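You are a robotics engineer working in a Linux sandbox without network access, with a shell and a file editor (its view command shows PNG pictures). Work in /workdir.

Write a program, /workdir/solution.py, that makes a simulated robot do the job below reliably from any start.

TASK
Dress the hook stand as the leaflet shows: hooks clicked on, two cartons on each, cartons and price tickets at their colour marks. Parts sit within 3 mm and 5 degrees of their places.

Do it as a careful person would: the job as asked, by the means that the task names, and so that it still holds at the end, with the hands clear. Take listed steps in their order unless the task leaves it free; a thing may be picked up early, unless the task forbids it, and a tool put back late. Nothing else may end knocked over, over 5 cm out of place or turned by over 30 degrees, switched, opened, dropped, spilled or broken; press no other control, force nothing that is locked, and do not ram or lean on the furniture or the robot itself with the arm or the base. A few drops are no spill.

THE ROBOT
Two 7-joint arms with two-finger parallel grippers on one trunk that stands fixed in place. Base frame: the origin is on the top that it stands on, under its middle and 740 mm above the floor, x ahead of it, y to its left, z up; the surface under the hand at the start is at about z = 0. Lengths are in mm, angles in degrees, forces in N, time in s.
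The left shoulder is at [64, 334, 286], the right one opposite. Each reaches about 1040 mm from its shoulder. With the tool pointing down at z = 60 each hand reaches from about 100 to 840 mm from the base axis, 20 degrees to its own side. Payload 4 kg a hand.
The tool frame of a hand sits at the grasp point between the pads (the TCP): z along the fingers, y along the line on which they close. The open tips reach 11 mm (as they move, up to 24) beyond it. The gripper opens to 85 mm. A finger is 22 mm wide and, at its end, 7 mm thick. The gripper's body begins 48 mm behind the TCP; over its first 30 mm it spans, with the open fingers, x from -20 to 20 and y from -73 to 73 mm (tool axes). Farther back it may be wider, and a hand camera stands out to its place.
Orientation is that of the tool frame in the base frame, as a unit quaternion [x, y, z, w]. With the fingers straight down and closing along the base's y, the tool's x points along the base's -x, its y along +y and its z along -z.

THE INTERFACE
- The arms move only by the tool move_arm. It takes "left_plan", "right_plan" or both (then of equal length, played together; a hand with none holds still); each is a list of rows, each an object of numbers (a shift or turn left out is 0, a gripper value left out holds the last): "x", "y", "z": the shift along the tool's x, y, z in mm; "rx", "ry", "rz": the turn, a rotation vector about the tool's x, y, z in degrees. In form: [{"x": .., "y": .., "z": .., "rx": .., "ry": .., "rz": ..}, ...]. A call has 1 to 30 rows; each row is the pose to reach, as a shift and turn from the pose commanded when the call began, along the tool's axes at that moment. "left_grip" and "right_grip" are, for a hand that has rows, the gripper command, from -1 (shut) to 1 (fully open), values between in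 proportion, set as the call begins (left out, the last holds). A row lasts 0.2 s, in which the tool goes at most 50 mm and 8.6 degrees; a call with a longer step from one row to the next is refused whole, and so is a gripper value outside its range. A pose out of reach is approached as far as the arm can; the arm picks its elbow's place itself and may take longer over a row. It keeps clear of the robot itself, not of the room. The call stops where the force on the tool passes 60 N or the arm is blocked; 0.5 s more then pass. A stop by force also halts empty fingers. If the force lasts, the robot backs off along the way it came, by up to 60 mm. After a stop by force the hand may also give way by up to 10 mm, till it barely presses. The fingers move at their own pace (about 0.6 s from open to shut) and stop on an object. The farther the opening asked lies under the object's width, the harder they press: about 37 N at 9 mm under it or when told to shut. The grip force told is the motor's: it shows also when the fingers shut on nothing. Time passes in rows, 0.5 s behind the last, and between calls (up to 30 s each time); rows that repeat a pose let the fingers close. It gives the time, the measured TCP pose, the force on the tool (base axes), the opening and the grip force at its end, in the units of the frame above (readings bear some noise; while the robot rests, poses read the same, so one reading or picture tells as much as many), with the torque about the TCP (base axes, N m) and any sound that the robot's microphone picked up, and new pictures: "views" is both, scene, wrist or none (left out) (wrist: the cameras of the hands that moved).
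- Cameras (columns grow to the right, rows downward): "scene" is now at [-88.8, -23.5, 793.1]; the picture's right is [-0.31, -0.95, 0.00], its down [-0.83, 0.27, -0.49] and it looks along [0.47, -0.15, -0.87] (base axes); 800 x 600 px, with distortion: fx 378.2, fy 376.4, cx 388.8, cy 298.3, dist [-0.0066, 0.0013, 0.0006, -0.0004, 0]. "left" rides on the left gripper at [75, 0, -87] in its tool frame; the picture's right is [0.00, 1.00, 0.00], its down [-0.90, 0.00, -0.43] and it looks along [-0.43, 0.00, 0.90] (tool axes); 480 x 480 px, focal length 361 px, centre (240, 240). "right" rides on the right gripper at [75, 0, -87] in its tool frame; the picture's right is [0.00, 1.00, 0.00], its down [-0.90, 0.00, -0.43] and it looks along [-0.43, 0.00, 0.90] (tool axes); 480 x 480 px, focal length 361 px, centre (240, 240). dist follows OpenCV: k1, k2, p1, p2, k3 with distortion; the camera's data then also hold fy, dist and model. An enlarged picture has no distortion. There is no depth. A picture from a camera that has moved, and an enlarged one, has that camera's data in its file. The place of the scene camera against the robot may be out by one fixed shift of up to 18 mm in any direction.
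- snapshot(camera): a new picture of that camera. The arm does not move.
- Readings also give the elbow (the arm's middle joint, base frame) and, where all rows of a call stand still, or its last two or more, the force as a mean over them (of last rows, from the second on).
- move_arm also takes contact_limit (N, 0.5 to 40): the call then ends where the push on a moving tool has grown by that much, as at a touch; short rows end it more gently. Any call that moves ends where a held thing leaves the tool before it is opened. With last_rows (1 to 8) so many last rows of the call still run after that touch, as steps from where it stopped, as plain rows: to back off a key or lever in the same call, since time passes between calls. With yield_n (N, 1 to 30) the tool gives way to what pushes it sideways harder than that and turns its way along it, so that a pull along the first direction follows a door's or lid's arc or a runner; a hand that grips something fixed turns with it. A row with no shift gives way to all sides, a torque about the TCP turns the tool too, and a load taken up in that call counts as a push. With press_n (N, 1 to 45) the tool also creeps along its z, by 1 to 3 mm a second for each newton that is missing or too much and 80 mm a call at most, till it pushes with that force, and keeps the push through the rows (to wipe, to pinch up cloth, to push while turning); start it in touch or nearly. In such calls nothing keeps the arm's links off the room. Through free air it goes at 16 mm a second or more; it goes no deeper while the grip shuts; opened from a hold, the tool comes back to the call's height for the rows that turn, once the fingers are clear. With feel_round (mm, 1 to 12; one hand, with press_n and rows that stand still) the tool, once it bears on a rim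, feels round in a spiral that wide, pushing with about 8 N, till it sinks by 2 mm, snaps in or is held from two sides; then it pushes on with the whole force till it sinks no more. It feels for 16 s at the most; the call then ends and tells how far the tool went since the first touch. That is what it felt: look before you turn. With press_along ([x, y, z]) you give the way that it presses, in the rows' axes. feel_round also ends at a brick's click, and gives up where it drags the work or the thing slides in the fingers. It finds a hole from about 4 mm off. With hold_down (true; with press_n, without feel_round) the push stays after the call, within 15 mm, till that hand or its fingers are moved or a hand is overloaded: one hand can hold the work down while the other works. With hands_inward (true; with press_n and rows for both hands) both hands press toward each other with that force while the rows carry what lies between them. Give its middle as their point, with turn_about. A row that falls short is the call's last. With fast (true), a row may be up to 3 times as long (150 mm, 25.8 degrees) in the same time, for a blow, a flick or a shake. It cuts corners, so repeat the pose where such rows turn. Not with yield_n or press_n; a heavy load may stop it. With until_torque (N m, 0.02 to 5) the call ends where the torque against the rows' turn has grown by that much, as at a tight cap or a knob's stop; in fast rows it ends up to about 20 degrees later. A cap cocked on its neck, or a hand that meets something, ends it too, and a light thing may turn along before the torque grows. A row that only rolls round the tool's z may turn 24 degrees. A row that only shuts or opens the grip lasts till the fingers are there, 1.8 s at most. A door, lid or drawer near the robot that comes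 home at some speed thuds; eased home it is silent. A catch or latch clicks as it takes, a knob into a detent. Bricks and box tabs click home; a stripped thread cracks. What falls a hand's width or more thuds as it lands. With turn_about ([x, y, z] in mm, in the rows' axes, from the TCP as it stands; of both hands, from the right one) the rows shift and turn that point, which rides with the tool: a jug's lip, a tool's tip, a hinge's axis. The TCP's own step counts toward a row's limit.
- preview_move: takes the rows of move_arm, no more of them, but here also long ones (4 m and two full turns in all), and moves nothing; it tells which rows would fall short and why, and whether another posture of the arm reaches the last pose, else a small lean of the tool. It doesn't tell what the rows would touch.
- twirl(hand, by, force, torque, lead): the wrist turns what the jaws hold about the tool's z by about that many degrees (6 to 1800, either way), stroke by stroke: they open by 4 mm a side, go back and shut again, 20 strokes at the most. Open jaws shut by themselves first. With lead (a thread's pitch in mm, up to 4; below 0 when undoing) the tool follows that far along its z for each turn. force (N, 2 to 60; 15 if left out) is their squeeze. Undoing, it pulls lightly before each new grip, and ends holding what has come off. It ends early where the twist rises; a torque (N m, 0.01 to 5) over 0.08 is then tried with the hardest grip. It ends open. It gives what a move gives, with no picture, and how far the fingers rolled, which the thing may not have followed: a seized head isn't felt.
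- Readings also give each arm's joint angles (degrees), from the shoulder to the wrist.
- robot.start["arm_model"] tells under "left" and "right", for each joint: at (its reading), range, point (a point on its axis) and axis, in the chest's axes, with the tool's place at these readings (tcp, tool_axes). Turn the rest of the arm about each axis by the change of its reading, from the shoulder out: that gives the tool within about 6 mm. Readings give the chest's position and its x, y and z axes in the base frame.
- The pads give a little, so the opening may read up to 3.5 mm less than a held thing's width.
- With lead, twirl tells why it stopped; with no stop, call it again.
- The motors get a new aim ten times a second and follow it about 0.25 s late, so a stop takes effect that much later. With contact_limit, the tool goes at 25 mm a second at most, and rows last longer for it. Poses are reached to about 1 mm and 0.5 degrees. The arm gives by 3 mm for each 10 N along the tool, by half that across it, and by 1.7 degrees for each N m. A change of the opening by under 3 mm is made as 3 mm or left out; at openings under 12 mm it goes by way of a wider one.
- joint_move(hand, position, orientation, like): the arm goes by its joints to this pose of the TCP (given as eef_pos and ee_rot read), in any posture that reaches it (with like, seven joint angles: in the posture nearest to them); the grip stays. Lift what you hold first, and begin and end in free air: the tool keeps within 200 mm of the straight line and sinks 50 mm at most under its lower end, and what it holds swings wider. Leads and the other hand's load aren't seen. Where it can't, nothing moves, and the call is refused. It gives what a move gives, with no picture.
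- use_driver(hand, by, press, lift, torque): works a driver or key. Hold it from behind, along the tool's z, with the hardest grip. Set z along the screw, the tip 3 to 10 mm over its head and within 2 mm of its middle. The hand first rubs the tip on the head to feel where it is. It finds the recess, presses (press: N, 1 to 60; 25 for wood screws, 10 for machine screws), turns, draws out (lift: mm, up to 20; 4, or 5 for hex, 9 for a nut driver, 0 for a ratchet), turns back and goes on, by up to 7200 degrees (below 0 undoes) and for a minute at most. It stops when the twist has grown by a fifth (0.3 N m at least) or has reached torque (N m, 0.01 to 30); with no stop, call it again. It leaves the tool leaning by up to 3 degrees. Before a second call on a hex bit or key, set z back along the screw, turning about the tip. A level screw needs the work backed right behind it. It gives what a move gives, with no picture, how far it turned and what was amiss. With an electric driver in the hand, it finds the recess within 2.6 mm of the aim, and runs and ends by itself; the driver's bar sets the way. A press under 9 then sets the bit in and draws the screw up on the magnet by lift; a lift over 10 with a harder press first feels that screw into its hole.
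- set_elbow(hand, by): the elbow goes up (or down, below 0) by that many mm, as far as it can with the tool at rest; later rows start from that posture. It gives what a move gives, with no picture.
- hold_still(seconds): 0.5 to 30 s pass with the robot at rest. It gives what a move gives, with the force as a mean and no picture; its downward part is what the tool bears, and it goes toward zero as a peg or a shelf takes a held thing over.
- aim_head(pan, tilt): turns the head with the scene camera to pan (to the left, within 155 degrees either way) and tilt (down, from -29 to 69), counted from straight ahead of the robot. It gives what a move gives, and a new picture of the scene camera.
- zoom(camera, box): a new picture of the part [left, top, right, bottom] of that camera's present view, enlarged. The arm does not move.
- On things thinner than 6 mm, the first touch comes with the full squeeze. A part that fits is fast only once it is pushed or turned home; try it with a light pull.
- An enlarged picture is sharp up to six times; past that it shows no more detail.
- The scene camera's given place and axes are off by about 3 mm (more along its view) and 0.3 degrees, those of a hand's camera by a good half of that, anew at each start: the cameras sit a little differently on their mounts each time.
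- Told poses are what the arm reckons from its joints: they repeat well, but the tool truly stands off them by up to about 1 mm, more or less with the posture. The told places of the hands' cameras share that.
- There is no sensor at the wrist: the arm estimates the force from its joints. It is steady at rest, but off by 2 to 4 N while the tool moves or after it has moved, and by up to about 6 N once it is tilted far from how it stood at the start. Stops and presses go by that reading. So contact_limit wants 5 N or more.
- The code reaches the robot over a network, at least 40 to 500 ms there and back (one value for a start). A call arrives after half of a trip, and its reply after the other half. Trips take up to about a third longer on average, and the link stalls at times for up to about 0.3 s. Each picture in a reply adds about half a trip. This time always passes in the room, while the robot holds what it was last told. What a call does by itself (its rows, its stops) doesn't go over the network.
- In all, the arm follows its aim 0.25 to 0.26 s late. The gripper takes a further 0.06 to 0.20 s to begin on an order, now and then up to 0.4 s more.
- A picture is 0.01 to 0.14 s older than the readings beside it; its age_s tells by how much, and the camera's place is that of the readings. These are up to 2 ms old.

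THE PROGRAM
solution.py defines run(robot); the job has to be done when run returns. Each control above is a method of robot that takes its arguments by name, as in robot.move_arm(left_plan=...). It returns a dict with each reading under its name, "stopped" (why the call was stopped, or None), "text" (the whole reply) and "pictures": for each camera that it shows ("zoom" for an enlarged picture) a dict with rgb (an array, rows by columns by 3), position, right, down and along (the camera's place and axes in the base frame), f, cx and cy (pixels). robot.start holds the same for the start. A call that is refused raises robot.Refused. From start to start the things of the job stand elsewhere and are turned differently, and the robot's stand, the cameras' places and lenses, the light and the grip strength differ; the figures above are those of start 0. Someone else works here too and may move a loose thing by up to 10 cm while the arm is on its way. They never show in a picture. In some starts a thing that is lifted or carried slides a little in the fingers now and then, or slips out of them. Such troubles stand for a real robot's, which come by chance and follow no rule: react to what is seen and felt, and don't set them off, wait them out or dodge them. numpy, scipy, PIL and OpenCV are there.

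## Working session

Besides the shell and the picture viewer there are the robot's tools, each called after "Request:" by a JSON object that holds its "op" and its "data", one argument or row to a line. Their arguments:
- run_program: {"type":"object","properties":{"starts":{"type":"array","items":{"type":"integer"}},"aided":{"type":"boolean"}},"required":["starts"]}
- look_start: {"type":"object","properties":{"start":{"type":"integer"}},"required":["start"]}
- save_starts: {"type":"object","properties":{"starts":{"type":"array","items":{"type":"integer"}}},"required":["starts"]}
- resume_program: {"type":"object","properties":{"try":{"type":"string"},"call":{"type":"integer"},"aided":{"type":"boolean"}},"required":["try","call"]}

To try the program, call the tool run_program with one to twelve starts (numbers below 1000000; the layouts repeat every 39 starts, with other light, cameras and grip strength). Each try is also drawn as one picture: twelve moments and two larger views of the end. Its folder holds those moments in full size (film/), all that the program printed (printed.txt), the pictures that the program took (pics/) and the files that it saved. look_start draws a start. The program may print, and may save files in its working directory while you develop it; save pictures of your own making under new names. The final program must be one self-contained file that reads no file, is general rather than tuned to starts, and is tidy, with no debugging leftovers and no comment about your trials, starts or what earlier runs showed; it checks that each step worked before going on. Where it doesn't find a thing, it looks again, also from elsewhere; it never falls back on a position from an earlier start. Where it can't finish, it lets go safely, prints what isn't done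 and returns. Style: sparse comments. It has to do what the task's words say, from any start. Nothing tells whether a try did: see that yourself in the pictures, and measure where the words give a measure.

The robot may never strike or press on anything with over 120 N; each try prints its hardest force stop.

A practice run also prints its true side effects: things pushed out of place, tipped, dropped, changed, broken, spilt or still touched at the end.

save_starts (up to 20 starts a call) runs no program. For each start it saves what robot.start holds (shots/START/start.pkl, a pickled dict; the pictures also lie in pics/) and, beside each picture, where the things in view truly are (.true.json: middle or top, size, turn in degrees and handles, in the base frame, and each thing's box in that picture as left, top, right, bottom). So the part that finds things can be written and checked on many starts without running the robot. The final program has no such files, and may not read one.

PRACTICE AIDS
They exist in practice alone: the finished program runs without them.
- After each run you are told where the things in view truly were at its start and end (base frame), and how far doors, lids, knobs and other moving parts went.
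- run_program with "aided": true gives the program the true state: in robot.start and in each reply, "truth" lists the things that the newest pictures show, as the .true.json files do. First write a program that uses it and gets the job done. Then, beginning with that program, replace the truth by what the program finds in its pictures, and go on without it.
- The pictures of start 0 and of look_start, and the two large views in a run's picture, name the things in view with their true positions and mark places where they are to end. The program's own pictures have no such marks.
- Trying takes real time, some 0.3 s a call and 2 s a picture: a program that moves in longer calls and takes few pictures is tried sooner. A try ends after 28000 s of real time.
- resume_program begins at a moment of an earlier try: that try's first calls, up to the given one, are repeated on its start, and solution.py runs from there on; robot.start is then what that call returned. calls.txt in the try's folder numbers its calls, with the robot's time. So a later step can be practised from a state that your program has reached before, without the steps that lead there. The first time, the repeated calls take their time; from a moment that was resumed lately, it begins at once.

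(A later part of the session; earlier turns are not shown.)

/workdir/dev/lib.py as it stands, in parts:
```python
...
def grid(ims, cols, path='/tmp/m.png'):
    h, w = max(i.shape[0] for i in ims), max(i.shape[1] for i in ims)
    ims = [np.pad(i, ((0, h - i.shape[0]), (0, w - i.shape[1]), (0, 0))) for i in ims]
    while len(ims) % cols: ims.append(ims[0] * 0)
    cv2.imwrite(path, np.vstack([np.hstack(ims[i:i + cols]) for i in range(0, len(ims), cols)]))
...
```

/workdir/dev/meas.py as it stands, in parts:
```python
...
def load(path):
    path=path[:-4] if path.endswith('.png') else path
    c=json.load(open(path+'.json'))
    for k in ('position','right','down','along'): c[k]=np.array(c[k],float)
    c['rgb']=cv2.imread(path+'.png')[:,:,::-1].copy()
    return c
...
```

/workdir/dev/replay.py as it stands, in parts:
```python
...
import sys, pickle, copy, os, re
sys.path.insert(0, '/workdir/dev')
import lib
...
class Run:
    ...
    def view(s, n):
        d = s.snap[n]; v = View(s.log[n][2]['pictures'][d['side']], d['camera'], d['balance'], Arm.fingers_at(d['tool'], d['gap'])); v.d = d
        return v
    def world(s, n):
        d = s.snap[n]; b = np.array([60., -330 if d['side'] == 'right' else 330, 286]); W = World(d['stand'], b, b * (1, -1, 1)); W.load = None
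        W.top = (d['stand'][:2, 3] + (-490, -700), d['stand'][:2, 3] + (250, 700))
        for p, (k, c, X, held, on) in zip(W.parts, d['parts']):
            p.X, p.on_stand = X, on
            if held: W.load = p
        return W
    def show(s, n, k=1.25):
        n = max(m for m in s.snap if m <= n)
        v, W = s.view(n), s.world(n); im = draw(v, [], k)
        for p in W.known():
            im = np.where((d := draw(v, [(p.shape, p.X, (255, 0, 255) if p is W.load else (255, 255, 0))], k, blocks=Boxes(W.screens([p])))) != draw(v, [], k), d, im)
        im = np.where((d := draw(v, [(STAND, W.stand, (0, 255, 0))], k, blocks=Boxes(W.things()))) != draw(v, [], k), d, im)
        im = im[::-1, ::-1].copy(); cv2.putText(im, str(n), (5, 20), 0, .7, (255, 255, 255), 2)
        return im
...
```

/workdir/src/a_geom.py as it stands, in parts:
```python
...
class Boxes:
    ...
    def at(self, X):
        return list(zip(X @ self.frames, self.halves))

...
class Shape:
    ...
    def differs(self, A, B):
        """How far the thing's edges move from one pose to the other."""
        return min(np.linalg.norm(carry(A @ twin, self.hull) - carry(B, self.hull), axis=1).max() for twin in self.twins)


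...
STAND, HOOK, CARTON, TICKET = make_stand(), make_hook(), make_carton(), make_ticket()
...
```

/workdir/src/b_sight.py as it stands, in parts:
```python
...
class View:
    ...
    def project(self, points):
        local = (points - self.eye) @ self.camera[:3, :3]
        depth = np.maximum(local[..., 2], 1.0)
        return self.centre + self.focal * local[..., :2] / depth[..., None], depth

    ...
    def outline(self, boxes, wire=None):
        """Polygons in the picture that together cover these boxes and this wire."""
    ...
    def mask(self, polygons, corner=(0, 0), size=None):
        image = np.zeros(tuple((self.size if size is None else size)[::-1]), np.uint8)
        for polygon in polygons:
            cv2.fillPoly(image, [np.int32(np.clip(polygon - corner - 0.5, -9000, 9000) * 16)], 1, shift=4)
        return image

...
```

```bash
cd /workdir && grep -n "=====\|TROUBLE\|trouble\|  off\|dropped\|aside" runs/014_start0/trace.txt | tail -80; echo; tail -60 runs/014_start1/trace.txt
```

```text
25:[  6   34.0] ===== hook at the red mark
41:[ 21   65.8] ===== hook at the green mark
57:[ 35   92.3] ===== hook at the blue mark
73:[ 49  118.5] ===== hook at the yellow mark
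97:[ 74  169.9] ===== back red carton
114:[ 85  198.6]   off [-0.6  0.2 -0.6] 1.2
115:[ 85  198.6] ===== back green carton
132:[ 96  222.5]   off [ 0.2  0.5 -0.5] 1.2
133:[ 96  222.5] ===== back blue carton
150:[107  249.1]   off [ 0.2  0.3 -0.6] 1.3
151:[107  249.1] ===== back yellow carton
168:[118  275.4]   off [-0.2  0.5 -0.7] 1.2
169:[118  275.4] ===== front red carton
186:[130  305.2]   off [ 1.2 -0.9 -2.1] 2.4
187:[130  305.2] ===== front green carton
200:[138  323.7] trouble the part has slid
212:[147  341.9]   off [-0.5 -0.1 -0.4] 1.1
213:[147  341.9] ===== front blue carton
230:[158  367.6]   off [-0.1 -0.7 -0.4] 1.1
231:[158  367.6] ===== front yellow carton
248:[169  394.5]   off [-0.1  1.  -0.3] 1.2
249:[169  394.5] ===== front red carton
262:[177  408.7]   off [-0.6  0.  -0.3] 1.0
263:[177  408.7] ===== red ticket
277:[185  428.6] trouble the ticket caught on its slot
286:[191  439.2] trouble the ticket caught on its slot
296:[199  453.1]   off [-0.5  0.1 -0.7] 0.7
297:[199  453.1] ===== green ticket
313:[208  477.3] trouble the part has slid
328:[215  489.6] trouble the ticket caught on its slot
338:[223  503.7]   off [-0.2  0.7 -0.6] 0.7
339:[223  503.7] ===== blue ticket
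356:[232  524.3] trouble the ticket caught on its slot
372:[241  537.9] trouble the part won't line up
376:[244  543.7] trouble the part can't be fitted as it is held
379:[251  558.7] ===== yellow ticket
400:[262  578.4] trouble the part won't line up
416:[270  590.9] trouble the part won't line up
425:[275  600.6] trouble the ticket caught on its slot
428:[284  615.6] ===== blue ticket
443:[295  637.2]   off [ 0.1  1.1 -0.7] 0.4
444:[295  637.2] ===== yellow ticket
465:[306  658.4] trouble the part won't line up
474:[311  668.6] trouble the ticket caught on its slot
484:[319  682.8]   off [-0.2  0.4 -0.7] 0.8
492:[322  693.0]   off [-0.9 -0.3 -0.3] 0.5
494:[322  693.0]   off [-1.4  0.2  0.2] 1.5
496:[322  693.0]   off [-0.9 -0.2 -0.2] 0.8
499:[322  693.0]   off [ 0.1 -0.1  0.1] 2.2
501:[322  693.0]   off [ 0.5  0.1 -0.2] 1.8
503:[322  693.0]   off [ 0.9  0.2 -0.3] 2.3
505:[322  693.0]   off [0.7 0.3 0. ] 2.0
507:[322  693.0]   off [-0.9 -0.2 -0.2] 1.0
509:[322  693.0]   off [-0.8 -0.4 -0.2] 0.8
511:[322  693.0]   off [-0.1 -0.8  0.1] 0.9
513:[322  693.0]   off [-0.2  0.9 -0.3] 1.2
515:[322  693.0]   off [-0.2  0.2 -0.8] 1.8
517:[322  693.0]   off [-0.5  0.  -1.4] 1.1
519:[322  693.0]   off [-0.2  0.3 -0.5] 2.7
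521:[322  693.0]   off [-0.8  0.2 -0.6] 2.0
522:[322  693.0] ===== hook at the yellow mark
539:[333  748.6] TROUBLE there is no way to take the part
540:[334  750.3] ===== hook at the yellow mark
561:[353  835.4] TROUBLE there is no way to take the part
562:[354  837.2] ===== hook at the yellow mark
585:[375  918.6] TROUBLE there is no way to take the part
586:[376  920.3] ===== hook at the yellow mark
609:[395  997.5] TROUBLE there is no way to take the part
610:[396  999.3] ===== hook at the yellow mark
632:[412 1064.3] TROUBLE there is no way to take the part

[228  577.7] ===== green ticket
[229  583.2] travel 1 [418.4, -558.0, 331.7, -134.3, -35.6, -179.9] [2.8 0.2] [   2.   28.   22.   78.   22.   92. -117.] sag 40
[229  583.2]   found 168 green [369.7, -619.9, 2.0, 179.3, -89.8, -179.4] [ 1.   84.    0.76]
[229  583.2] hunt [ 360. -620.   20.] 16
[229  583.2] take green [369.7, -619.9, 2.0, 179.3, -89.8, -179.4] worth -3.5 lean [-180.0, -45.0, -180.0] 72 2 [340.0, -620.0, 0.0, 25.0, 0.0, 0.0]
[230  589.2] travel 1 [329.4, -620.3, 132.0, 179.8, 45.1, 180.0] [0.9 0. ] [-75.  29.   6. 135. -84.  48. -22.] sag 13
[230  589.2]   part [369.1, -621.0, 2.0, -17.9, -88.8, 18.0] [ 1.   84.    0.73] 1.9
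[232  596.5]   gap 49.9 26.1 [2.4 0.3]
[234  599.8]   load [-1.3, -0.0, -2.7, 0.2, -1.0, 0.0] [ 1.   51.    0.56] 1
[235  604.7] travel 1 [361.3, -609.8, 174.1, -155.1, -46.2, 180.0] [0.7 0.2] [  -2.   47.   32.   86.   14.   81. -130.] sag 93
[236  606.7]   load [-6.9, 0.1, 7.5, -0.1, 13.8, 0.0] [ 0.81 48.    1.  ] 78
[238  611.5]   ! stopped in row 1 (right hand): the force on the tool changed by as much as was asked; the commanded pose now lies on the row's line, as far along as t []
[241  616.4]   lost green [340.0, -620.0, 0.0, 25.0, 0.0, 0.0] [ 0.15 48.    1.  ]
[242  619.0] travel 1 [401.9, -561.0, 329.5, -136.1, -35.6, 179.8] [0.8 0.1] [  -9.   26.    6.   80.   27.   94. -124.] sag 6
[242  619.0]   found 168 green [348.4, -614.7, 1.6, 89.9, -90.0, -64.8] [ 1.   84.    0.78]
[242  619.0] hunt [ 340. -620.   20.] 16
[242  619.0] take green [348.4, -614.7, 1.6, 89.9, -90.0, -64.8] worth 3.4 lean [0.0, 47.5, 180.0] 72 2 None
[243  626.9] travel 1 [313.9, -632.1, 133.0, 25.2, -42.4, 179.5] [1.3 0.3] [-99.  38. -26. 115. -38.  46. 132.] sag 85
[244  628.4]   part [347.4, -616.5, 5.1, 156.0, -83.6, -131.2] [ 1.   84.    0.75] 5.8
[244  628.4] TROUBLE there is no room for the hand
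[245  630.3] ===== blue ticket
[245  630.3] TROUBLE there is no way to take the part
[246  632.6] ===== green ticket
[246  632.6] take green [347.4, -616.5, 5.1, 156.0, -83.6, -131.2] worth -12.8 lean [180.0, 65.0, -0.0] 72 2 [359.0, -620.0, 1.5, -0.0, -90.0, 0.0]
[247  635.5] travel 1 [340.0, -617.1, 136.0, 23.1, 20.8, 175.2] [0.7 0.4] [-23.  30.  12. 106.  18.  53.  45.] sag 24
[247  635.5]   part [348.2, -616.0, 2.5, -164.7, -88.4, -170.0] [ 1.   84.    0.68] 4.7
[250  644.2]   gap 49.9 26.1 [0.8 0.3]
[252  647.5]   load [-2.0, -0.1, 1.1, -0.2, 1.3, 0.3] [ 0.89 84.    0.74] 1
[253  649.5] travel 1 [353.8, -620.2, 157.0, -0.2, 23.7, 179.8] [1.  0.1] [-26.  37.  14.  89.   7.  74.  36.] sag 32
[253  649.5]   load [-0.2, -0.0, 0.2, 0.1, 0.3, 0.1] [ 0.87 84.    0.72] 1
[258  658.1] take green [362.2, -620.3, 4.5, 176.8, -87.6, -176.9] worth -1.4 lean [-180.0, -50.0, -180.0] 72 2 [340.0, -620.0, 0.0, 25.0, 0.0, 0.0]
[259  664.4] travel 1 [321.2, -621.2, 132.4, 180.0, 42.0, -179.9] [2.3 0.4] [-54.  30.  33. 134. -82.  58. -25.] sag 85
[260  665.9]   part [360.7, -620.0, 2.0, -19.1, -88.7, 19.3] [ 1.   84.    0.73] 3.1
[263  674.3]   gap 49.9 25.8 [0.6 0.4]
[265  677.6]   load [-0.8, -0.1, -4.9, -0.2, -1.2, -0.2] [ 0.92 79.    0.65] 1
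[266  681.8] travel 1 [362.4, -609.9, 175.3, -154.6, -51.1, 179.7] [1.5 0. ] [   5.   54.   46.   84.    7.   82. -122.] sag 141
[267  684.2]   load [-0.2, -0.0, -0.0, -0.0, 0.3, -0.2] [ 0.96 78.    0.66] 1
[272  692.9] take green [340.0, -620.0, 0.0, 25.0, 0.0, 0.0] worth 24.0 lean [0.0, 30.0, 180.0] 72 2 None
[273  698.8] travel 1 [346.9, -616.9, 132.1, 24.9, 30.4, -180.0] [1.3 0.3] [-47.  42. -31.  96.  42.  77.  23.] sag 101
[274  700.7]   part [338.2, -620.0, -0.5, 25.1, 0.4, 0.0] [ 1.  84.   0.8] 1.9
[276  707.4]   gap 49.9 25.4 [0.8 0.2]
[278  710.7]   load [-0.8, -0.2, -0.1, -0.2, 0.1, -0.1] [ 0.92 75.    0.78] 1
[279  713.6] travel 1 [380.5, -342.7, 242.5, -0.0, 30.0, -180.0] [1.2 0.2] [-13.  29. -18.  89.   6.  93.  -6.] sag 47
[279  713.6]   load [-0.1, 0.0, -0.1, -0.1, -0.3, 0.1] [ 0.92 59.    0.77] 1
[279  713.6] stand [254.4, -299.9, 0.1, -0.0, -0.0, -0.0] [ 0.95 96.    0.99] 0 50.0
[280  716.3]   load [0.3, 0.1, 0.2, -0.1, 1.1, 0.1] [ 0.89 53.    0.79] 9
[280  716.3] stand [254.0, -299.7, -0.2, -0.1, -0.0, -0.0] [ 0.91 69.    1.  ] 0 25.0
[280  716.3]   line up [-0.2, 0.3, -0.2, 0.2, 1.0, 0.1] 0.7
[281  718.4]   slot False -0.4 [-2.5 -3.1  1.9]
[283  722.3] stand [254.2, -299.7, 0.0, -0.1, -0.0, -0.0] [  0.97 142.     1.  ] 0 19.0
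[283  722.3]   examine green ticket [0.8, -0.0, -0.5, -0.1, -0.7, 0.1] [ 0.98 52.    0.79] 1
[283  722.3]   off [ 0.6 -0.1 -0.5] 0.7
[283  722.3] ===== blue ticket
[283  722.3] TROUBLE there is no way to take the part
[284  724.8] ===== blue ticket
[284  724.8] TROUBLE there is no way to take the part
[285  727.0] ===== blue ticket
[285  727.0] TROUBLE there is no way to take the part
[286  729.3] ===== blue ticket
[286  729.3] TROUBLE there is no way to take the part
```

View /workdir/runs/014_start0/film.png

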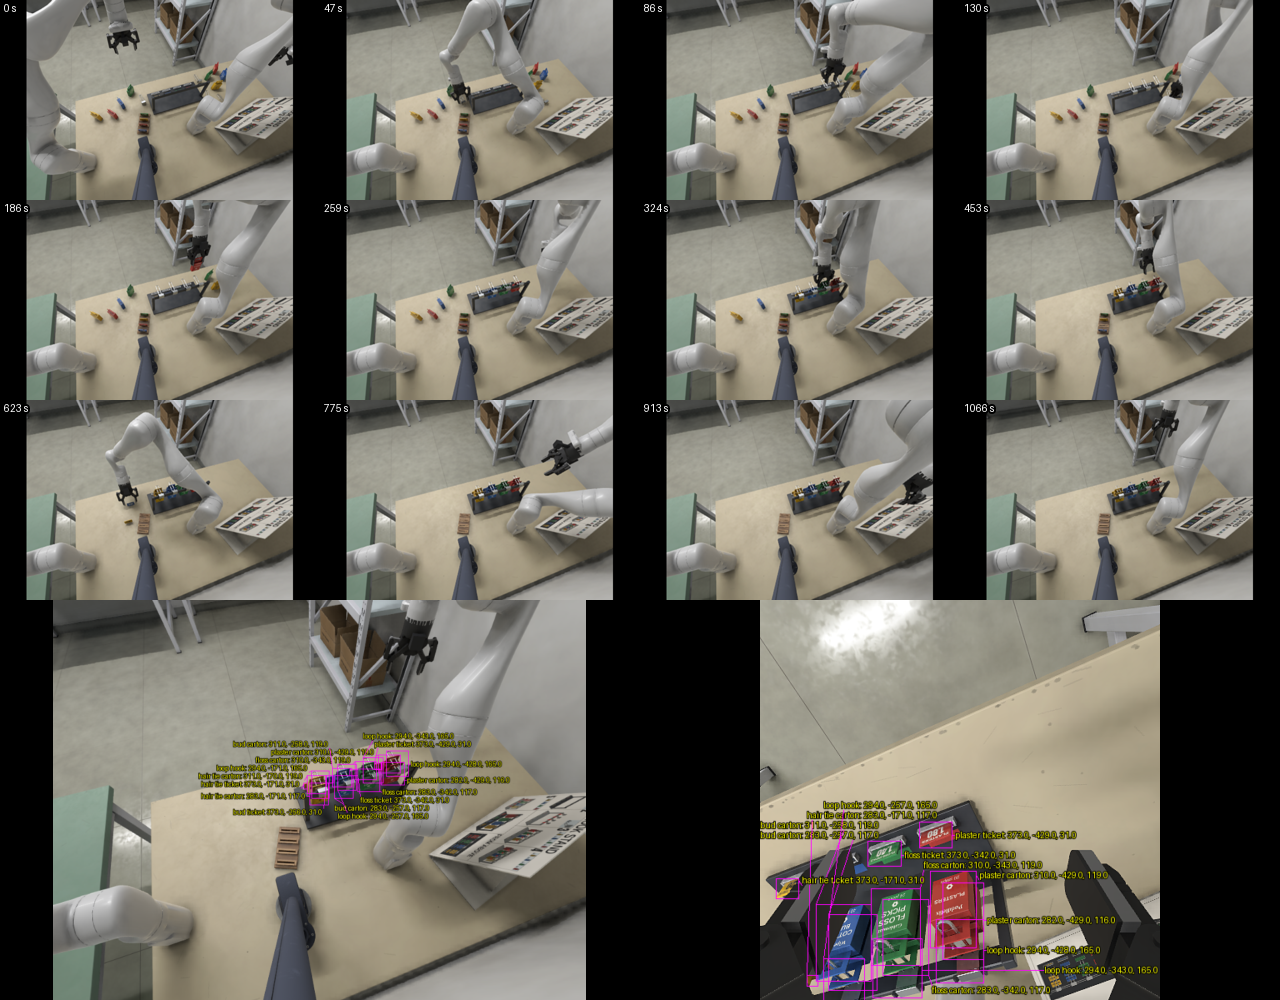

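```bash
cd /workdir && sed -n 263,345p runs/014_start0/trace.txt | cut -c1-200; sed -n 485,500p runs/014_start0/trace.txt | cut -c1-200
```

```text
[177  408.7] ===== red ticket
[177  408.7] take red [166.3, -26.1, 8.1, -21.3, -0.1, 0.2] worth 22.5 lean [0.0, 37.5, 180.0] 72 2 None
[178  412.0] travel 1 [173.3, -30.2, 132.1, -21.1, 37.4, 179.8] [1.5 0.4] [ 49.  30.  13. 120. -43.  62. -25.] sag 31
[178  412.0]   part [165.1, -25.5, 7.3, 158.7, -0.0, -0.0] [ 0.96 52.    0.65] 1.5
[180  417.9]   gap 50.0 37.0 [0.6 0.2]
[182  420.6]   load [-1.8, -1.1, 0.4, 0.0, -0.4, 0.2] [ 0.83 75.    0.78] 78
[183  424.5] travel 1 [382.6, -430.0, 238.2, 0.2, 38.1, -179.9] [3.2 0.4] [ 5. 37. 28. 83. -2. 99. 24.] sag 66
[183  424.5]   load [0.2, -0.1, 0.2, -0.2, 1.2, 0.1] [ 0.95 60.    0.79] 1
[183  424.5] stand [255.3, -301.4, 0.0, -0.0, -0.0, -0.0] [  0.79 106.     0.94] 0 16.0
[184  426.8]   load [0.3, 0.1, -0.1, 0.1, -1.4, 0.0] [ 0.89 53.    0.8 ] 1
[184  426.8] stand [254.7, -301.4, -0.2, 0.0, -0.1, -0.0] [ 0.9  90.    0.99] 0 27.0
[184  426.8]   line up [0.3, 0.5, 0.8, -0.0, -1.3, -0.2] 1.2
[185  428.6]   ! stopped in row 3 (right hand): the force on the tool changed by as much as was asked; the commanded pose now lies on the row's line, as far along as t []
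[185  428.6]   slot True 8.0 [-0.2  1.8 -1.5]
[185  428.6] trouble the ticket caught on its slot
[189  435.1] travel 1 [383.0, -429.8, 240.6, -0.2, 38.5, 179.6] [0.9 0.3] [  4.  37.  25.  82.  -1. 100.  22.] sag 59
[189  435.1]   load [-0.3, -0.0, 0.1, -0.1, 1.2, 0.0] [ 0.95 60.    0.79] 1
[189  435.1] stand [255.3, -301.3, -0.1, 0.0, -0.0, -0.0] [  0.8  109.     0.94] 0 16.0
[190  437.4]   load [-0.1, 0.0, -0.0, -0.2, 0.5, -0.0] [ 0.89 53.    0.8 ] 3
[190  437.4] stand [254.7, -301.3, -0.3, 0.0, -0.1, -0.0] [ 0.94 90.    0.99] 0 27.0
[190  437.4]   line up [0.6, 0.4, 0.2, -0.4, 0.5, -0.0] 1.2
[191  439.2]   ! stopped in row 3 (right hand): the force on the tool changed by as much as was asked; the commanded pose now lies on the row's line, as far along as t []
[191  439.2]   slot True 8.9 [-0.6  0.3  0.4]
[191  439.2] trouble the ticket caught on its slot
[195  445.5] travel 1 [382.1, -428.7, 240.4, -0.0, 36.3, 179.5] [0.7 0.2] [ 4. 35. 24. 84. -1. 98. 21.] sag 55
[195  445.5]   load [0.0, -0.0, 0.0, -0.1, -0.3, 0.0] [ 0.93 60.    0.79] 1
[195  445.5] stand [254.8, -301.3, -0.2, 0.0, -0.1, -0.0] [  0.78 106.     0.95] 0 32.0
[196  447.8]   load [0.0, 0.0, -0.0, -0.1, 0.3, -0.0] [ 0.89 53.    0.8 ] 3
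[196  447.8] stand [254.6, -301.3, -0.4, 0.0, -0.0, -0.0] [ 0.94 88.    0.99] 0 27.0
[196  447.8]   line up [-0.8, -0.4, -0.3, -0.3, 0.5, -0.1] 1.1
[197  449.5]   slot False 0.1 [0.2 0.8 2.8]
[199  453.1] stand [255.1, -301.2, -0.0, 0.0, -0.0, -0.0] [  0.88 205.     0.96] 0 14.0
[199  453.1]   examine red ticket [-0.6, 0.0, -0.7, 0.6, 0.2, -0.2] [ 1.   52.    0.59] 1
[199  453.1]   off [-0.5  0.1 -0.7] 0.7
[199  453.1] ===== green ticket
[199  453.1] take green [232.0, -52.1, 7.0, 158.2, -0.2, 0.1] worth 24.0 lean [0.0, 30.0, 180.0] 72 2 None
[200  458.6] travel 1 [224.1, -51.0, 133.6, 158.3, 29.9, 179.9] [2.4 0.2] [ 69.  26. -22. 123.  47.  56.  32.] sag 61
[200  458.6]   part [232.8, -51.8, 6.8, 158.2, -0.2, 0.1] [ 0.89 54.    0.41] 0.9
[202  464.3]   gap 50.0 36.1 [1.6 0.2]
[204  467.0]   load [0.2, -1.3, 0.7, -0.2, -0.0, -0.1] [ 0.95 75.    0.71] 1
[205  472.3] travel 1 [380.9, -341.9, 241.7, 0.4, 30.1, -179.9] [1.6 0. ] [12. 29. 21. 90. -5. 92. 10.] sag 43
[205  472.3]   load [-0.1, 0.0, 0.0, -0.1, 0.6, 0.0] [ 0.9  60.    0.75] 1
[205  472.3] stand [255.2, -301.5, 0.1, 0.1, -0.0, -0.0] [ 0.96 96.    1.  ] 0 50.0
[206  474.6]   load [3.7, 0.2, -0.4, -0.0, -11.2, -0.1] [ 0.89 75.    0.73] 1
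[206  474.6] stand [254.8, -301.4, -0.4, 0.0, -0.1, 0.0] [ 0.9 69.   1. ] 0 18.0
[206  474.6]   line up [3.7, 1.0, -1.0, 0.0, -11.1, -0.0] 4.2
[207  475.6]   load [4.7, -0.0, 0.1, -0.1, -18.2, 0.1] [ 0.65 55.    0.66] 78
[207  475.6] stand [254.5, -301.3, -0.1, 0.1, -0.0, 0.1] [ 0.95 87.    1.  ] 0 18.0
[207  475.6]   line up [6.2, 0.1, 0.9, -0.0, -18.5, 0.1] 6.3
[208  477.3]   load [-7.2, -0.1, 3.5, 0.3, 29.7, 0.1] [ 0.84 57.    0.62] 78
[208  477.3] trouble the part has slid
[211  483.3] travel 1 [378.3, -343.3, 242.0, 0.7, 28.9, -179.4] [0.6 0.4] [12. 28. 21. 92. -5. 91. 11.] sag 40
[211  483.3]   load [-0.3, -0.0, -0.2, -0.1, -0.1, 0.1] [ 0.9  60.    0.75] 1
[211  483.3] stand [254.9, -301.3, -0.0, 0.0, -0.0, -0.0] [ 0.96 96.    0.99] 0 50.0
[212  485.6]   load [4.5, 0.2, -0.2, -0.0, -13.1, -0.1] [ 0.88 75.    0.73] 1
[212  485.6] stand [254.8, -301.4, -0.3, 0.1, -0.0, 0.0] [ 0.96 69.    1.  ] 0 17.0
[212  485.6]   line up [3.7, -0.3, -0.9, -0.0, -13.1, -0.0] 5.4
[213  486.7]   load [-4.4, -0.2, 1.2, 0.1, 12.5, 0.1] [ 0.88 75.    0.64] 1
[213  486.7] stand [254.5, -301.3, -0.2, 0.1, -0.0, -0.0] [ 0.99 89.    1.  ] 0 17.0
[213  486.7]   line up [-2.5, -0.1, 2.2, 0.1, 12.6, -0.2] 6.2
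[214  487.8]   load [0.1, 0.0, 0.1, -0.1, 0.8, 0.0] [ 0.87 53.    0.73] 3
[214  487.8] stand [254.4, -301.4, -0.3, 0.1, -0.0, 0.0] [ 0.93 71.    0.99] 0 24.0
[214  487.8]   line up [-0.9, 0.1, 0.3, -0.1, 0.9, -0.0] 1.0
[215  489.6]   ! stopped in row 3 (right hand): the force on the tool changed by as much as was asked; the commanded pose now lies on the row's line, as far along as t []
[215  489.6]   slot True 8.5 [-1.6  1.1  0.6]
[215  489.6] trouble the ticket caught on its slot
[219  495.9] travel 1 [378.4, -343.2, 240.9, 0.7, 29.0, 179.9] [0.7 0.3] [11. 28. 19. 92. -4. 91. 10.] sag 38
[219  495.9]   load [-0.1, -0.0, -0.1, -0.0, -0.3, 0.0] [ 0.92 60.    0.75] 1
[219  495.9] stand [255.0, -301.5, -0.1, 0.0, -0.0, -0.0] [ 0.95 94.    0.99] 0 49.0
[220  498.2]   load [0.1, 0.0, 0.2, -0.1, 0.5, 0.0] [ 0.85 53.    0.73] 78
[220  498.2] stand [254.8, -301.3, -0.3, 0.0, -0.1, -0.0] [ 0.9 70.   1. ] 0 25.0
[220  498.2]   line up [-0.2, -0.1, 0.7, -0.4, 0.4, -0.1] 0.8
[221  500.3]   slot False -0.0 [1.8 1.2 2.8]
[223  503.7] stand [255.0, -301.7, -0.1, 0.0, -0.0, -0.0] [  0.91 143.     1.  ] 0 18.0
[223  503.7]   examine green ticket [-0.2, 0.7, -0.6, 0.7, 0.0, 0.1] [ 0.92 52.    0.71] 1
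[223  503.7]   off [-0.2  0.7 -0.6] 0.7
[223  503.7] ===== blue ticket
[223  503.7] take blue [131.5, -12.4, 7.3, -21.5, 0.1, 0.1] worth 23.5 lean [0.0, 27.5, 180.0] 72 2 None
[224  507.0] travel 1 [136.9, -15.1, 133.1, -21.6, 27.7, 179.8] [0.6 0.2] [ 53.  23.   3. 124. -38.  49. -43.] sag 1
[224  507.0]   part [131.0, -11.8, 6.5, 158.4, -0.2, -0.3] [ 1.   53.    0.79] 1.2
[226  512.9]   gap 50.0 36.7 [1.  0.2]
[228  515.6]   load [-1.4, -1.3, 0.7, -0.2, -0.6, -0.0] [ 0.97 74.    0.85] 1
[229  518.6] travel 1 [378.9, -258.0, 241.3, -0.0, 28.0, -180.0] [2.2 0.2] [19. 27. 15. 91. -8. 91. -2.] sag 28
[320  685.8] travel 1 [475.9, -477.9, 279.5, -25.2, 24.5, 179.9] [1.4 0.1] [-10.  39.  21.  63. -11. 105.   4.] sag 42
[320  685.8] stand [254.9, -301.4, -0.2, 0.0, -0.0, 0.0] [  0.94 259.     0.95] 0 40.0
[321  688.4] travel 1 [375.0, -299.7, 344.2, 0.0, -5.7, -179.9] [1.6 0. ] [ 13.  -3.   7. 103.   1.  74.  -6.] sag 9
[321  688.4] stand [255.1, -301.3, 0.0, 0.1, -0.0, 0.0] [  0.93 294.     0.95] 0 56.0
[322  693.0] travel 2 [477.2, -125.9, 278.8, 25.1, 24.5, 180.0] [1.1 0. ] [ 28.  42.   6.  55.  -3. 108.   2.] sag 6
[322  693.0] stand [255.2, -301.2, -0.1, 0.0, 0.0, -0.0] [  0.95 257.     0.93] 0 38.0
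[322  693.0]   examine hook at the green mark [-0.8, -0.4, -0.6, 0.1, -0.5, 0.0] [  0.89 271.     0.47] 7
[322  693.0]   off [-0.9 -0.3 -0.3] 0.5
[322  693.0]   examine hook at the red mark [-1.6, -0.1, 0.8, 0.3, 1.1, -0.9] [  0.74 174.     0.5 ] 7
[322  693.0]   off [-1.4  0.2  0.2] 1.5
[322  693.0]   examine hook at the blue mark [-0.8, 0.1, -0.4, -0.3, -0.3, 0.6] [  0.87 283.     0.7 ] 1
[322  693.0]   off [-0.9 -0.2 -0.2] 0.8
[322  693.0]   examine hook at the yellow mark [-0.2, 0.0, -0.3, 0.3, -0.0, 0.9] [8.00e-01 1.84e+02 1.30e-01] 7
[322  693.0]   examine back red carton [1.7, 0.0, 0.1, 0.5, -2.1, 0.1] [  0.82 129.     0.93] 10
[322  693.0]   off [ 0.1 -0.1  0.1] 2.2
[322  693.0]   examine back green carton [1.9, 0.3, -0.2, -0.3, -1.8, 0.1] [  0.77 214.     0.96] 10
```

```bash
cd /workdir && grep -n "=====\|TROUBLE\|trouble\|dropped\|aside\|slot\|heard" runs/014_start1/trace.txt | cut -c1-200 | head -70
```

```text
24:[  7   35.3] ===== hook at the red mark
39:[ 19   64.5]   ! stopped in row 3 (right hand): the force on the tool changed by as much as was asked; the commanded pose now lies on the row's line, as far along as t ['heard: snap']
40:[ 19   64.5]   press [0.3, 0.7, -0.6, 0.0, -0.3, -0.0] [ 1.9 -1.6  3. ] heard: snap
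41:[ 21   67.3] ===== hook at the green mark
55:[ 33   94.6]   ! stopped in row 3 (right hand): the force on the tool changed by as much as was asked; the commanded pose now lies on the row's line, as far along as t ['heard: snap']
56:[ 33   94.6]   press [0.4, 0.1, -0.3, 0.0, -0.3, -0.2] [ 1.  -1.9  2.7] heard: snap
57:[ 35   97.4] ===== hook at the blue mark
71:[ 47  124.6]   ! stopped in row 3 (right hand): the force on the tool changed by as much as was asked; the commanded pose now lies on the row's line, as far along as t ['heard: snap']
72:[ 47  124.6]   press [0.3, -0.3, -0.3, -0.1, -0.0, 0.2] [ 0.  -2.7  2.4] heard: snap
73:[ 49  127.5] ===== hook at the yellow mark
87:[ 61  155.1]   ! stopped in row 3 (right hand): the force on the tool changed by as much as was asked; the commanded pose now lies on the row's line, as far along as t ['heard: snap']
88:[ 61  155.1]   press [0.3, 0.5, -0.6, 0.0, 0.1, 0.1] [ 0.  -2.2  2.1] heard: snap
89:[ 63  158.0] ===== back red carton
107:[ 74  187.6] ===== back green carton
125:[ 85  220.6] ===== back blue carton
143:[ 97  252.8] ===== back yellow carton
161:[108  282.6] ===== front red carton
179:[119  313.2] ===== front green carton
197:[130  343.5] ===== front blue carton
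215:[141  371.7] ===== front yellow carton
233:[152  399.4] ===== red ticket
254:[164  425.7] trouble the part won't line up
270:[172  441.2] trouble the part won't line up
277:[177  452.5]   slot False -0.3 [ 1.  -2.8  1.2]
281:[179  456.6] ===== green ticket
302:[191  488.5] trouble the part won't line up
318:[199  504.2] trouble the part won't line up
332:[206  517.6] trouble the part has slid
335:[209  527.0] aside there is no room to set the part down
338:[215  545.3] ===== blue ticket
339:[215  545.3] TROUBLE there is no way to take the part
340:[216  547.7] ===== yellow ticket
355:[226  573.6]   slot False -0.1 [ 2.4 -4.2  3.5]
359:[228  577.7] ===== green ticket
378:[244  628.4] TROUBLE there is no room for the hand
379:[245  630.3] ===== blue ticket
380:[245  630.3] TROUBLE there is no way to take the part
381:[246  632.6] ===== green ticket
407:[281  718.4]   slot False -0.4 [-2.5 -3.1  1.9]
411:[283  722.3] ===== blue ticket
412:[283  722.3] TROUBLE there is no way to take the part
413:[284  724.8] ===== blue ticket
414:[284  724.8] TROUBLE there is no way to take the part
415:[285  727.0] ===== blue ticket
416:[285  727.0] TROUBLE there is no way to take the part
417:[286  729.3] ===== blue ticket
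418:[286  729.3] TROUBLE there is no way to take the part
```

```bash
cd /workdir && cat > dev/crop.py <<'EOF'
"""crop.py RUN n...: close crops round the held part"""
import sys; sys.path.insert(0,'/workdir/dev')
from replay import *
r=Run(sys.argv[1]); ims=[]
for n in map(int,sys.argv[2:]):
    im=r.show(n,3); v=r.view(max(m for m in r.snap if m<=n)); W=r.world(max(m for m in r.snap if m<=n))
    c=(480-v.project(W.load.middle)[0])*3 if W.load else np.array([720,600])
    x,y=np.clip(c-(330,260),0,(1440-660,1440-520)).astype(int)
    im=im[y:y+520,x:x+660].copy(); cv2.putText(im,str(n),(5,20),0,.7,(255,255,255),2); ims.append(im)
grid(ims,3)
EOF
time python3 dev/crop.py 014_start0 205 206 207 208 184 196
```

```text
the hook at the yellow mark can't be fitted
left: ['hook at the yellow mark']
real	1m24.510s
user	1m26.456s
sys	0m1.004s
```

View /tmp/m.png

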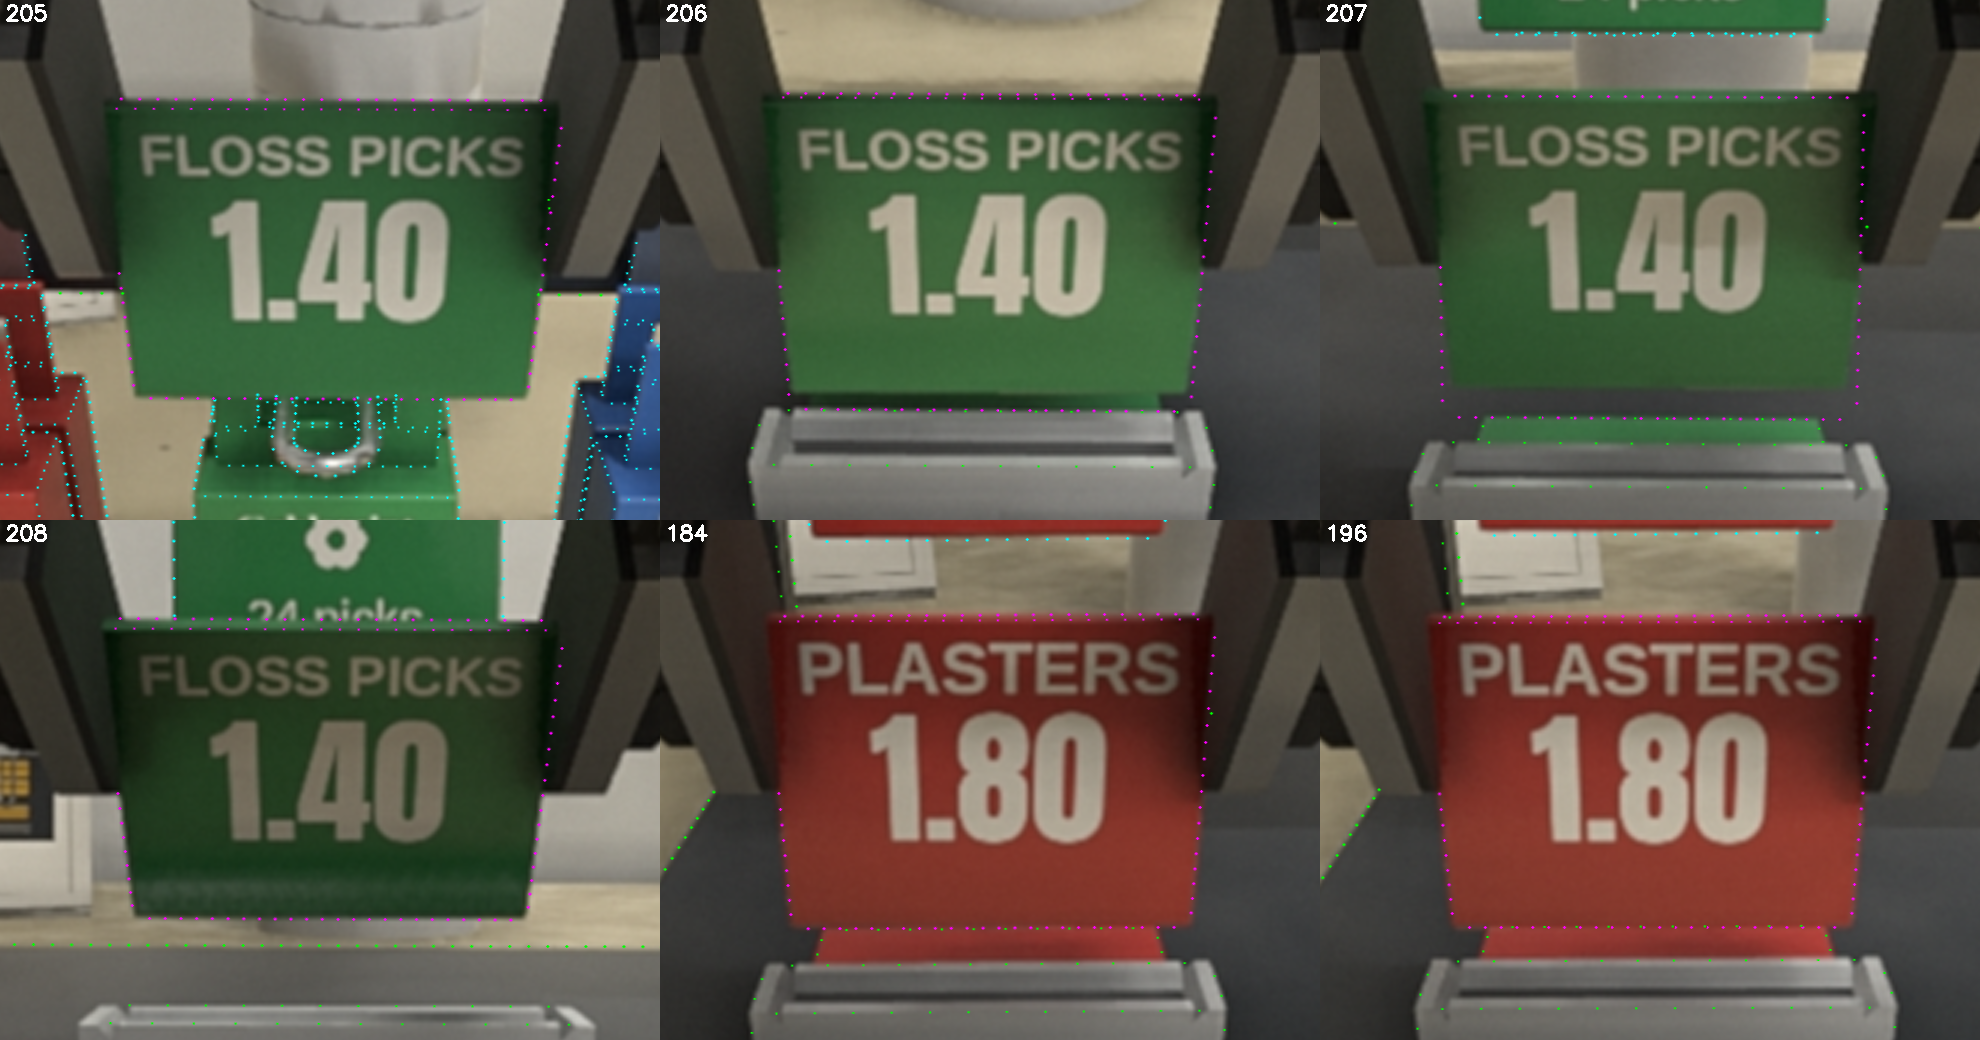

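```bash
cd /workdir && cat > /tmp/same.py <<'EOF'
import sys,time; sys.path.insert(0,'/workdir/dev')
from replay import *
def drift(old,new,mask):
    x,y,w,h=cv2.boundingRect(mask)
    ims=[]
    for v in (old,new):
        g=np.log(v.rgb.mean(2)+10); ims.append(cv2.GaussianBlur(g,(0,0),1)-cv2.GaussianBlur(g,(0,0),4))
    a,b=ims
    ys,xs=np.nonzero(mask)
    S=np.array([[np.corrcoef(a[ys,xs],b[(ys+dy).clip(0,479),(xs+dx).clip(0,479)])[0,1] for dx in (-1,0,1)] for dy in (-1,0,1)])
    sub=lambda l,m,r:0.5*(r-l)/max(2*m-l-r,1e-6)
    return S[1,1],sub(*S[1]),sub(*S[:,1])
for run in sys.argv[1:]:
    r=Run(run); last=None
    for n in r.snap:
        v,W=r.view(n),r.world(n); p=W.load
        if p is None or p.X is None or p.shape is HOOK: last=None; continue
        ih=v.d['in_hand']
        if last is None: last=(v,ih); print(); print(n,len(p.shape.points),p.paint,end=': '); continue
        o,oih=last
        m=o.mask(o.outline(p.shape.drawn.at(o.d['tool']@oih)[:1])); m=cv2.erode(m,np.ones((17,17)))
        c,dx,dy=drift(o,v,m)
        print(f'[{n} {c:.2f} {dx:.1f} {dy:.1f} |{p.shape.differs(oih,ih):.1f}]',end=' ')
        if c<.8: last=(v,ih)
EOF
time python3 /tmp/same.py 014_start0 014_start1 013_start1 013_start2 2>&1 | cut -c1-420
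```

```text
<string>:1390: UserWarning: Gimbal lock detected. Setting third angle to zero since it is not possible to uniquely determine all angles.

79 372 red: [80 0.79 0.0 -0.1 |0.6] [81 1.00 0.0 0.0 |0.3] [82 0.65 0.0 -0.1 |0.7] 
90 372 green: [91 1.00 0.0 -0.0 |0.2] [92 1.00 -0.0 -0.0 |0.5] [93 0.77 0.0 -0.1 |0.6] 
101 372 blue: [102 0.99 0.0 -0.1 |0.2] [103 0.99 0.0 -0.1 |0.2] [104 0.73 0.0 -0.1 |0.5] 
112 372 yellow: [113 0.99 0.0 -0.0 |0.4] [114 0.99 -0.0 0.0 |0.3] [115 0.71 -0.0 0.0 |0.1] 
124 372 red: [125 0.92 0.0 -0.0 |1.6] [126 0.92 -0.0 -0.0 |0.1] [127 0.87 -0.0 -0.1 |0.3] 
135 372 green: [136 1.00 -0.0 0.0 |0.2] [137 1.00 -0.0 0.0 |0.2] [138 0.97 -0.0 0.0 |7.0] [142 1.00 0.0 0.0 |0.2] [143 1.00 0.0 0.0 |0.5] [144 0.95 0.0 -0.0 |0.5] 
152 372 blue: [153 0.97 0.0 -0.0 |0.2] [154 0.97 0.0 -0.0 |0.1] [155 0.93 0.0 -0.1 |0.2] 
163 372 yellow: [164 0.93 -0.0 -0.0 |0.5] [165 0.94 -0.0 -0.0 |0.1] [166 0.90 -0.0 -0.1 |0.3] 
173 372 red: [174 1.00 0.0 0.0 |0.3] 
182 168 red: [183 1.00 -0.0 -0.0 |1.0] [184 1.00 -0.0 -0.1 |0.5] [189 1.00 -0.0 -0.1 |1.0] [190 1.00 0.0 -0.1 |1.2] [195 1.00 0.0 -0.1 |1.1] [196 1.00 -0.0 -0.1 |1.3] 
204 168 green: [205 0.98 0.0 -0.0 |0.4] [206 0.98 0.0 -0.0 |3.8] [207 0.97 0.0 0.0 |11.1] [208 0.95 0.0 -0.0 |0.9] [211 0.98 0.0 -0.0 |0.5] [212 0.98 0.0 -0.0 |4.6] [213 0.97 0.0 -0.0 |0.1] [214 0.98 0.0 -0.0 |0.8] [219 0.98 0.0 -0.0 |0.5] [220 0.98 0.0 -0.0 |1.0] 
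228 168 blue: [229 0.99 -0.0 -0.0 |0.3] [230 0.99 -0.0 -0.0 |3.3] [231 0.99 -0.0 -0.1 |5.4] [236 0.99 -0.0 -0.1 |0.7] [237 0.99 -0.0 -0.0 |6.2] [238 0.99 0.0 -0.1 |0.2] [239 0.99 -0.0 -0.0 |3.7] [240 0.99 -0.0 -0.1 |7.9] [241 0.99 0.0 -0.1 |7.9] [244 0.99 -0.0 -0.1 |30.3] [246 0.99 0.0 -0.1 |1.6] 
256 168 yellow: [257 0.99 -0.0 -0.0 |0.8] [258 0.99 -0.0 -0.0 |2.8] [259 0.99 -0.0 -0.0 |1.0] [260 0.99 -0.0 -0.0 |2.2] [261 0.99 -0.0 -0.0 |0.8] [262 0.99 -0.0 -0.1 |0.8] [265 0.99 -0.0 -0.0 |0.9] [266 0.99 -0.0 -0.0 |2.1] [267 0.99 -0.0 -0.0 |0.7] [268 0.99 -0.0 -0.0 |1.8] [269 0.99 -0.0 -0.0 |1.2] [270 0.99 -0.0 -0.0 |1.2] [273 0.99 -0.0 -0.0 |0.8] [274 0.99 -0.0 -0.1 |1.6] [279 0.99 -0.0 -0.1 |0.2] 
290 168 blue: [291 1.00 -0.0 -0.0 |0.3] [292 1.00 -0.0 0.0 |0.4] 
300 168 yellow: [301 1.00 -0.0 -0.0 |0.3] [302 1.00 -0.0 -0.0 |4.6] [303 0.99 -0.0 -0.0 |0.3] [304 1.00 -0.0 -0.0 |5.3] [305 0.98 -0.0 -0.0 |0.2] [306 1.00 -0.0 -0.0 |0.2] [309 1.00 -0.0 -0.0 |0.7] [310 1.00 -0.0 -0.0 |0.5] [315 1.00 -0.0 -0.0 |0.5] [316 1.00 -0.0 -0.0 |0.8] the blue ticket can't be fitted
left: ['blue ticket']

68 372 red: [69 0.96 0.0 -0.0 |0.5] [70 0.96 0.0 -0.0 |0.3] [71 0.56 0.0 0.0 |0.5] 
79 372 green: [80 0.89 0.0 0.0 |0.3] [81 0.89 0.0 0.0 |0.3] [82 0.67 0.0 -0.0 |0.4] 
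91 372 blue: [92 0.98 0.0 -0.1 |0.1] [93 0.99 0.0 -0.1 |0.2] [94 0.71 0.0 -0.2 |0.2] 
102 372 yellow: [103 1.00 0.0 -0.0 |0.3] [104 1.00 0.0 -0.0 |0.3] [105 0.72 0.0 -0.1 |0.3] 
113 372 red: [114 0.99 -0.0 0.0 |0.3] [115 0.99 -0.0 0.0 |0.2] [116 0.94 -0.0 0.0 |0.2] 
124 372 green: [125 0.98 0.0 -0.0 |0.2] [126 0.98 0.0 -0.0 |0.3] [127 0.94 0.0 -0.1 |0.4] 
135 372 blue: [136 0.99 -0.0 0.0 |0.4] [137 0.99 -0.0 0.0 |0.4] [138 0.96 -0.0 0.0 |0.3] 
146 372 yellow: [147 1.00 -0.0 0.0 |0.1] [148 1.00 -0.0 0.0 |0.2] [149 0.97 -0.0 0.0 |0.1] 
158 168 red: [159 1.00 -0.0 -0.1 |0.1] [160 1.00 0.0 -0.1 |3.8] [161 1.00 0.0 -0.1 |0.1] [162 1.00 -0.0 -0.1 |3.9] [163 1.00 0.0 -0.1 |0.4] [164 1.00 0.0 -0.1 |0.4] [167 1.00 -0.0 -0.1 |0.1] [168 1.00 -0.0 -0.1 |3.8] [169 0.99 -0.0 -0.1 |1.3] [170 1.00 -0.0 -0.1 |3.1] [171 0.99 0.0 -0.1 |0.3] [172 0.99 0.0 -0.1 |0.3] [175 1.00 -0.0 -0.1 |0.1] [176 1.00 0.0 -0.1 |0.4] 
185 168 green: [186 0.98 0.0 0.0 |0.3] [187 0.97 0.0 -0.0 |4.9] [188 0.97 0.0 -0.0 |1.4] [189 0.98 0.0 -0.0 |3.0] [190 0.97 0.0 -0.0 |0.9] [191 0.97 0.0 -0.0 |0.9] [194 0.98 0.0 -0.0 |0.4] [195 0.97 0.0 -0.0 |3.1] [196 0.97 0.0 -0.0 |1.0] [197 0.97 0.0 -0.0 |3.9] [198 0.97 0.0 -0.0 |1.6] [199 0.97 0.0 -0.0 |1.6] [202 0.98 0.0 -0.0 |0.6] [203 0.97 0.0 -0.0 |3.4] [204 0.97 0.0 -0.0 |1.7] [205 0.97 0.0 -0.0 |3.7] [206 0
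222 168 yellow: [223 0.99 -0.0 -0.0 |0.6] [224 0.99 -0.0 -0.0 |3.4] [225 0.99 -0.0 -0.0 |3.6] 
234 168 green: [235 0.93 0.0 0.3 |0.0] 
252 168 green: [253 0.98 -0.0 -0.1 |0.3] 
265 168 green: [266 0.91 0.1 0.2 |0.0] 
278 168 green: [279 1.00 -0.0 -0.0 |0.3] [280 1.00 -0.0 -0.0 |0.8] 
75 372 red: [76 1.00 -0.0 -0.0 |0.2] [77 0.63 0.0 0.0 |0.2] 
86 372 green: [87 1.00 -0.0 0.0 |0.2] [88 0.79 0.0 -0.0 |0.3] 
97 372 blue: [98 1.00 0.0 0.0 |0.1] [99 0.70 0.0 -0.0 |0.3] 
108 372 yellow: [109 1.00 -0.0 0.0 |0.1] [110 0.69 -0.0 -0.0 |0.1] 
119 372 red: [120 0.98 0.0 -0.3 |1.0] [121 0.87 0.0 -0.3 |2.0] 
130 372 green: [131 1.00 0.0 -0.0 |0.2] [132 0.97 0.0 -0.0 |0.2] 
141 372 blue: [142 0.77 0.0 -0.1 |12.3] [143 0.90 0.0 0.0 |12.1] [144 0.81 0.0 0.0 |12.2] [145 0.83 0.0 0.0 |39.8] [146 0.50 -0.3 -3.2 |39.8] 
86 372 red: [87 0.99 0.0 -0.0 |0.4] [88 0.56 -0.0 -0.1 |0.4] 
97 372 green: [98 0.99 -0.0 0.0 |0.1] [99 0.76 0.0 -0.0 |0.1] 
108 372 blue: [109 1.00 0.0 0.0 |0.3] [110 0.72 -0.0 0.0 |0.3] 
119 372 yellow: [121 1.00 0.0 0.0 |0.6] [122 0.74 -0.0 -0.0 |0.6] 
137 372 red: [138 0.99 0.0 0.0 |0.1] [139 0.94 0.0 -0.0 |0.8] 
149 372 green: 
160 372 green: [161 0.98 0.0 0.0 |0.2] [162 0.94 0.0 0.0 |0.3] 
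171 372 blue: [172 0.99 -0.0 0.0 |0.4] [173 0.95 0.0 -0.0 |0.4] 
200 372 yellow: [201 0.99 -0.0 -0.0 |0.1] [202 0.99 -0.0 -0.0 |0.2] 
213 168 red: [215 0.24 0.0 -4.3 |5.7] 
real	0m38.125s
user	0m38.022s
sys	0m0.552s
```

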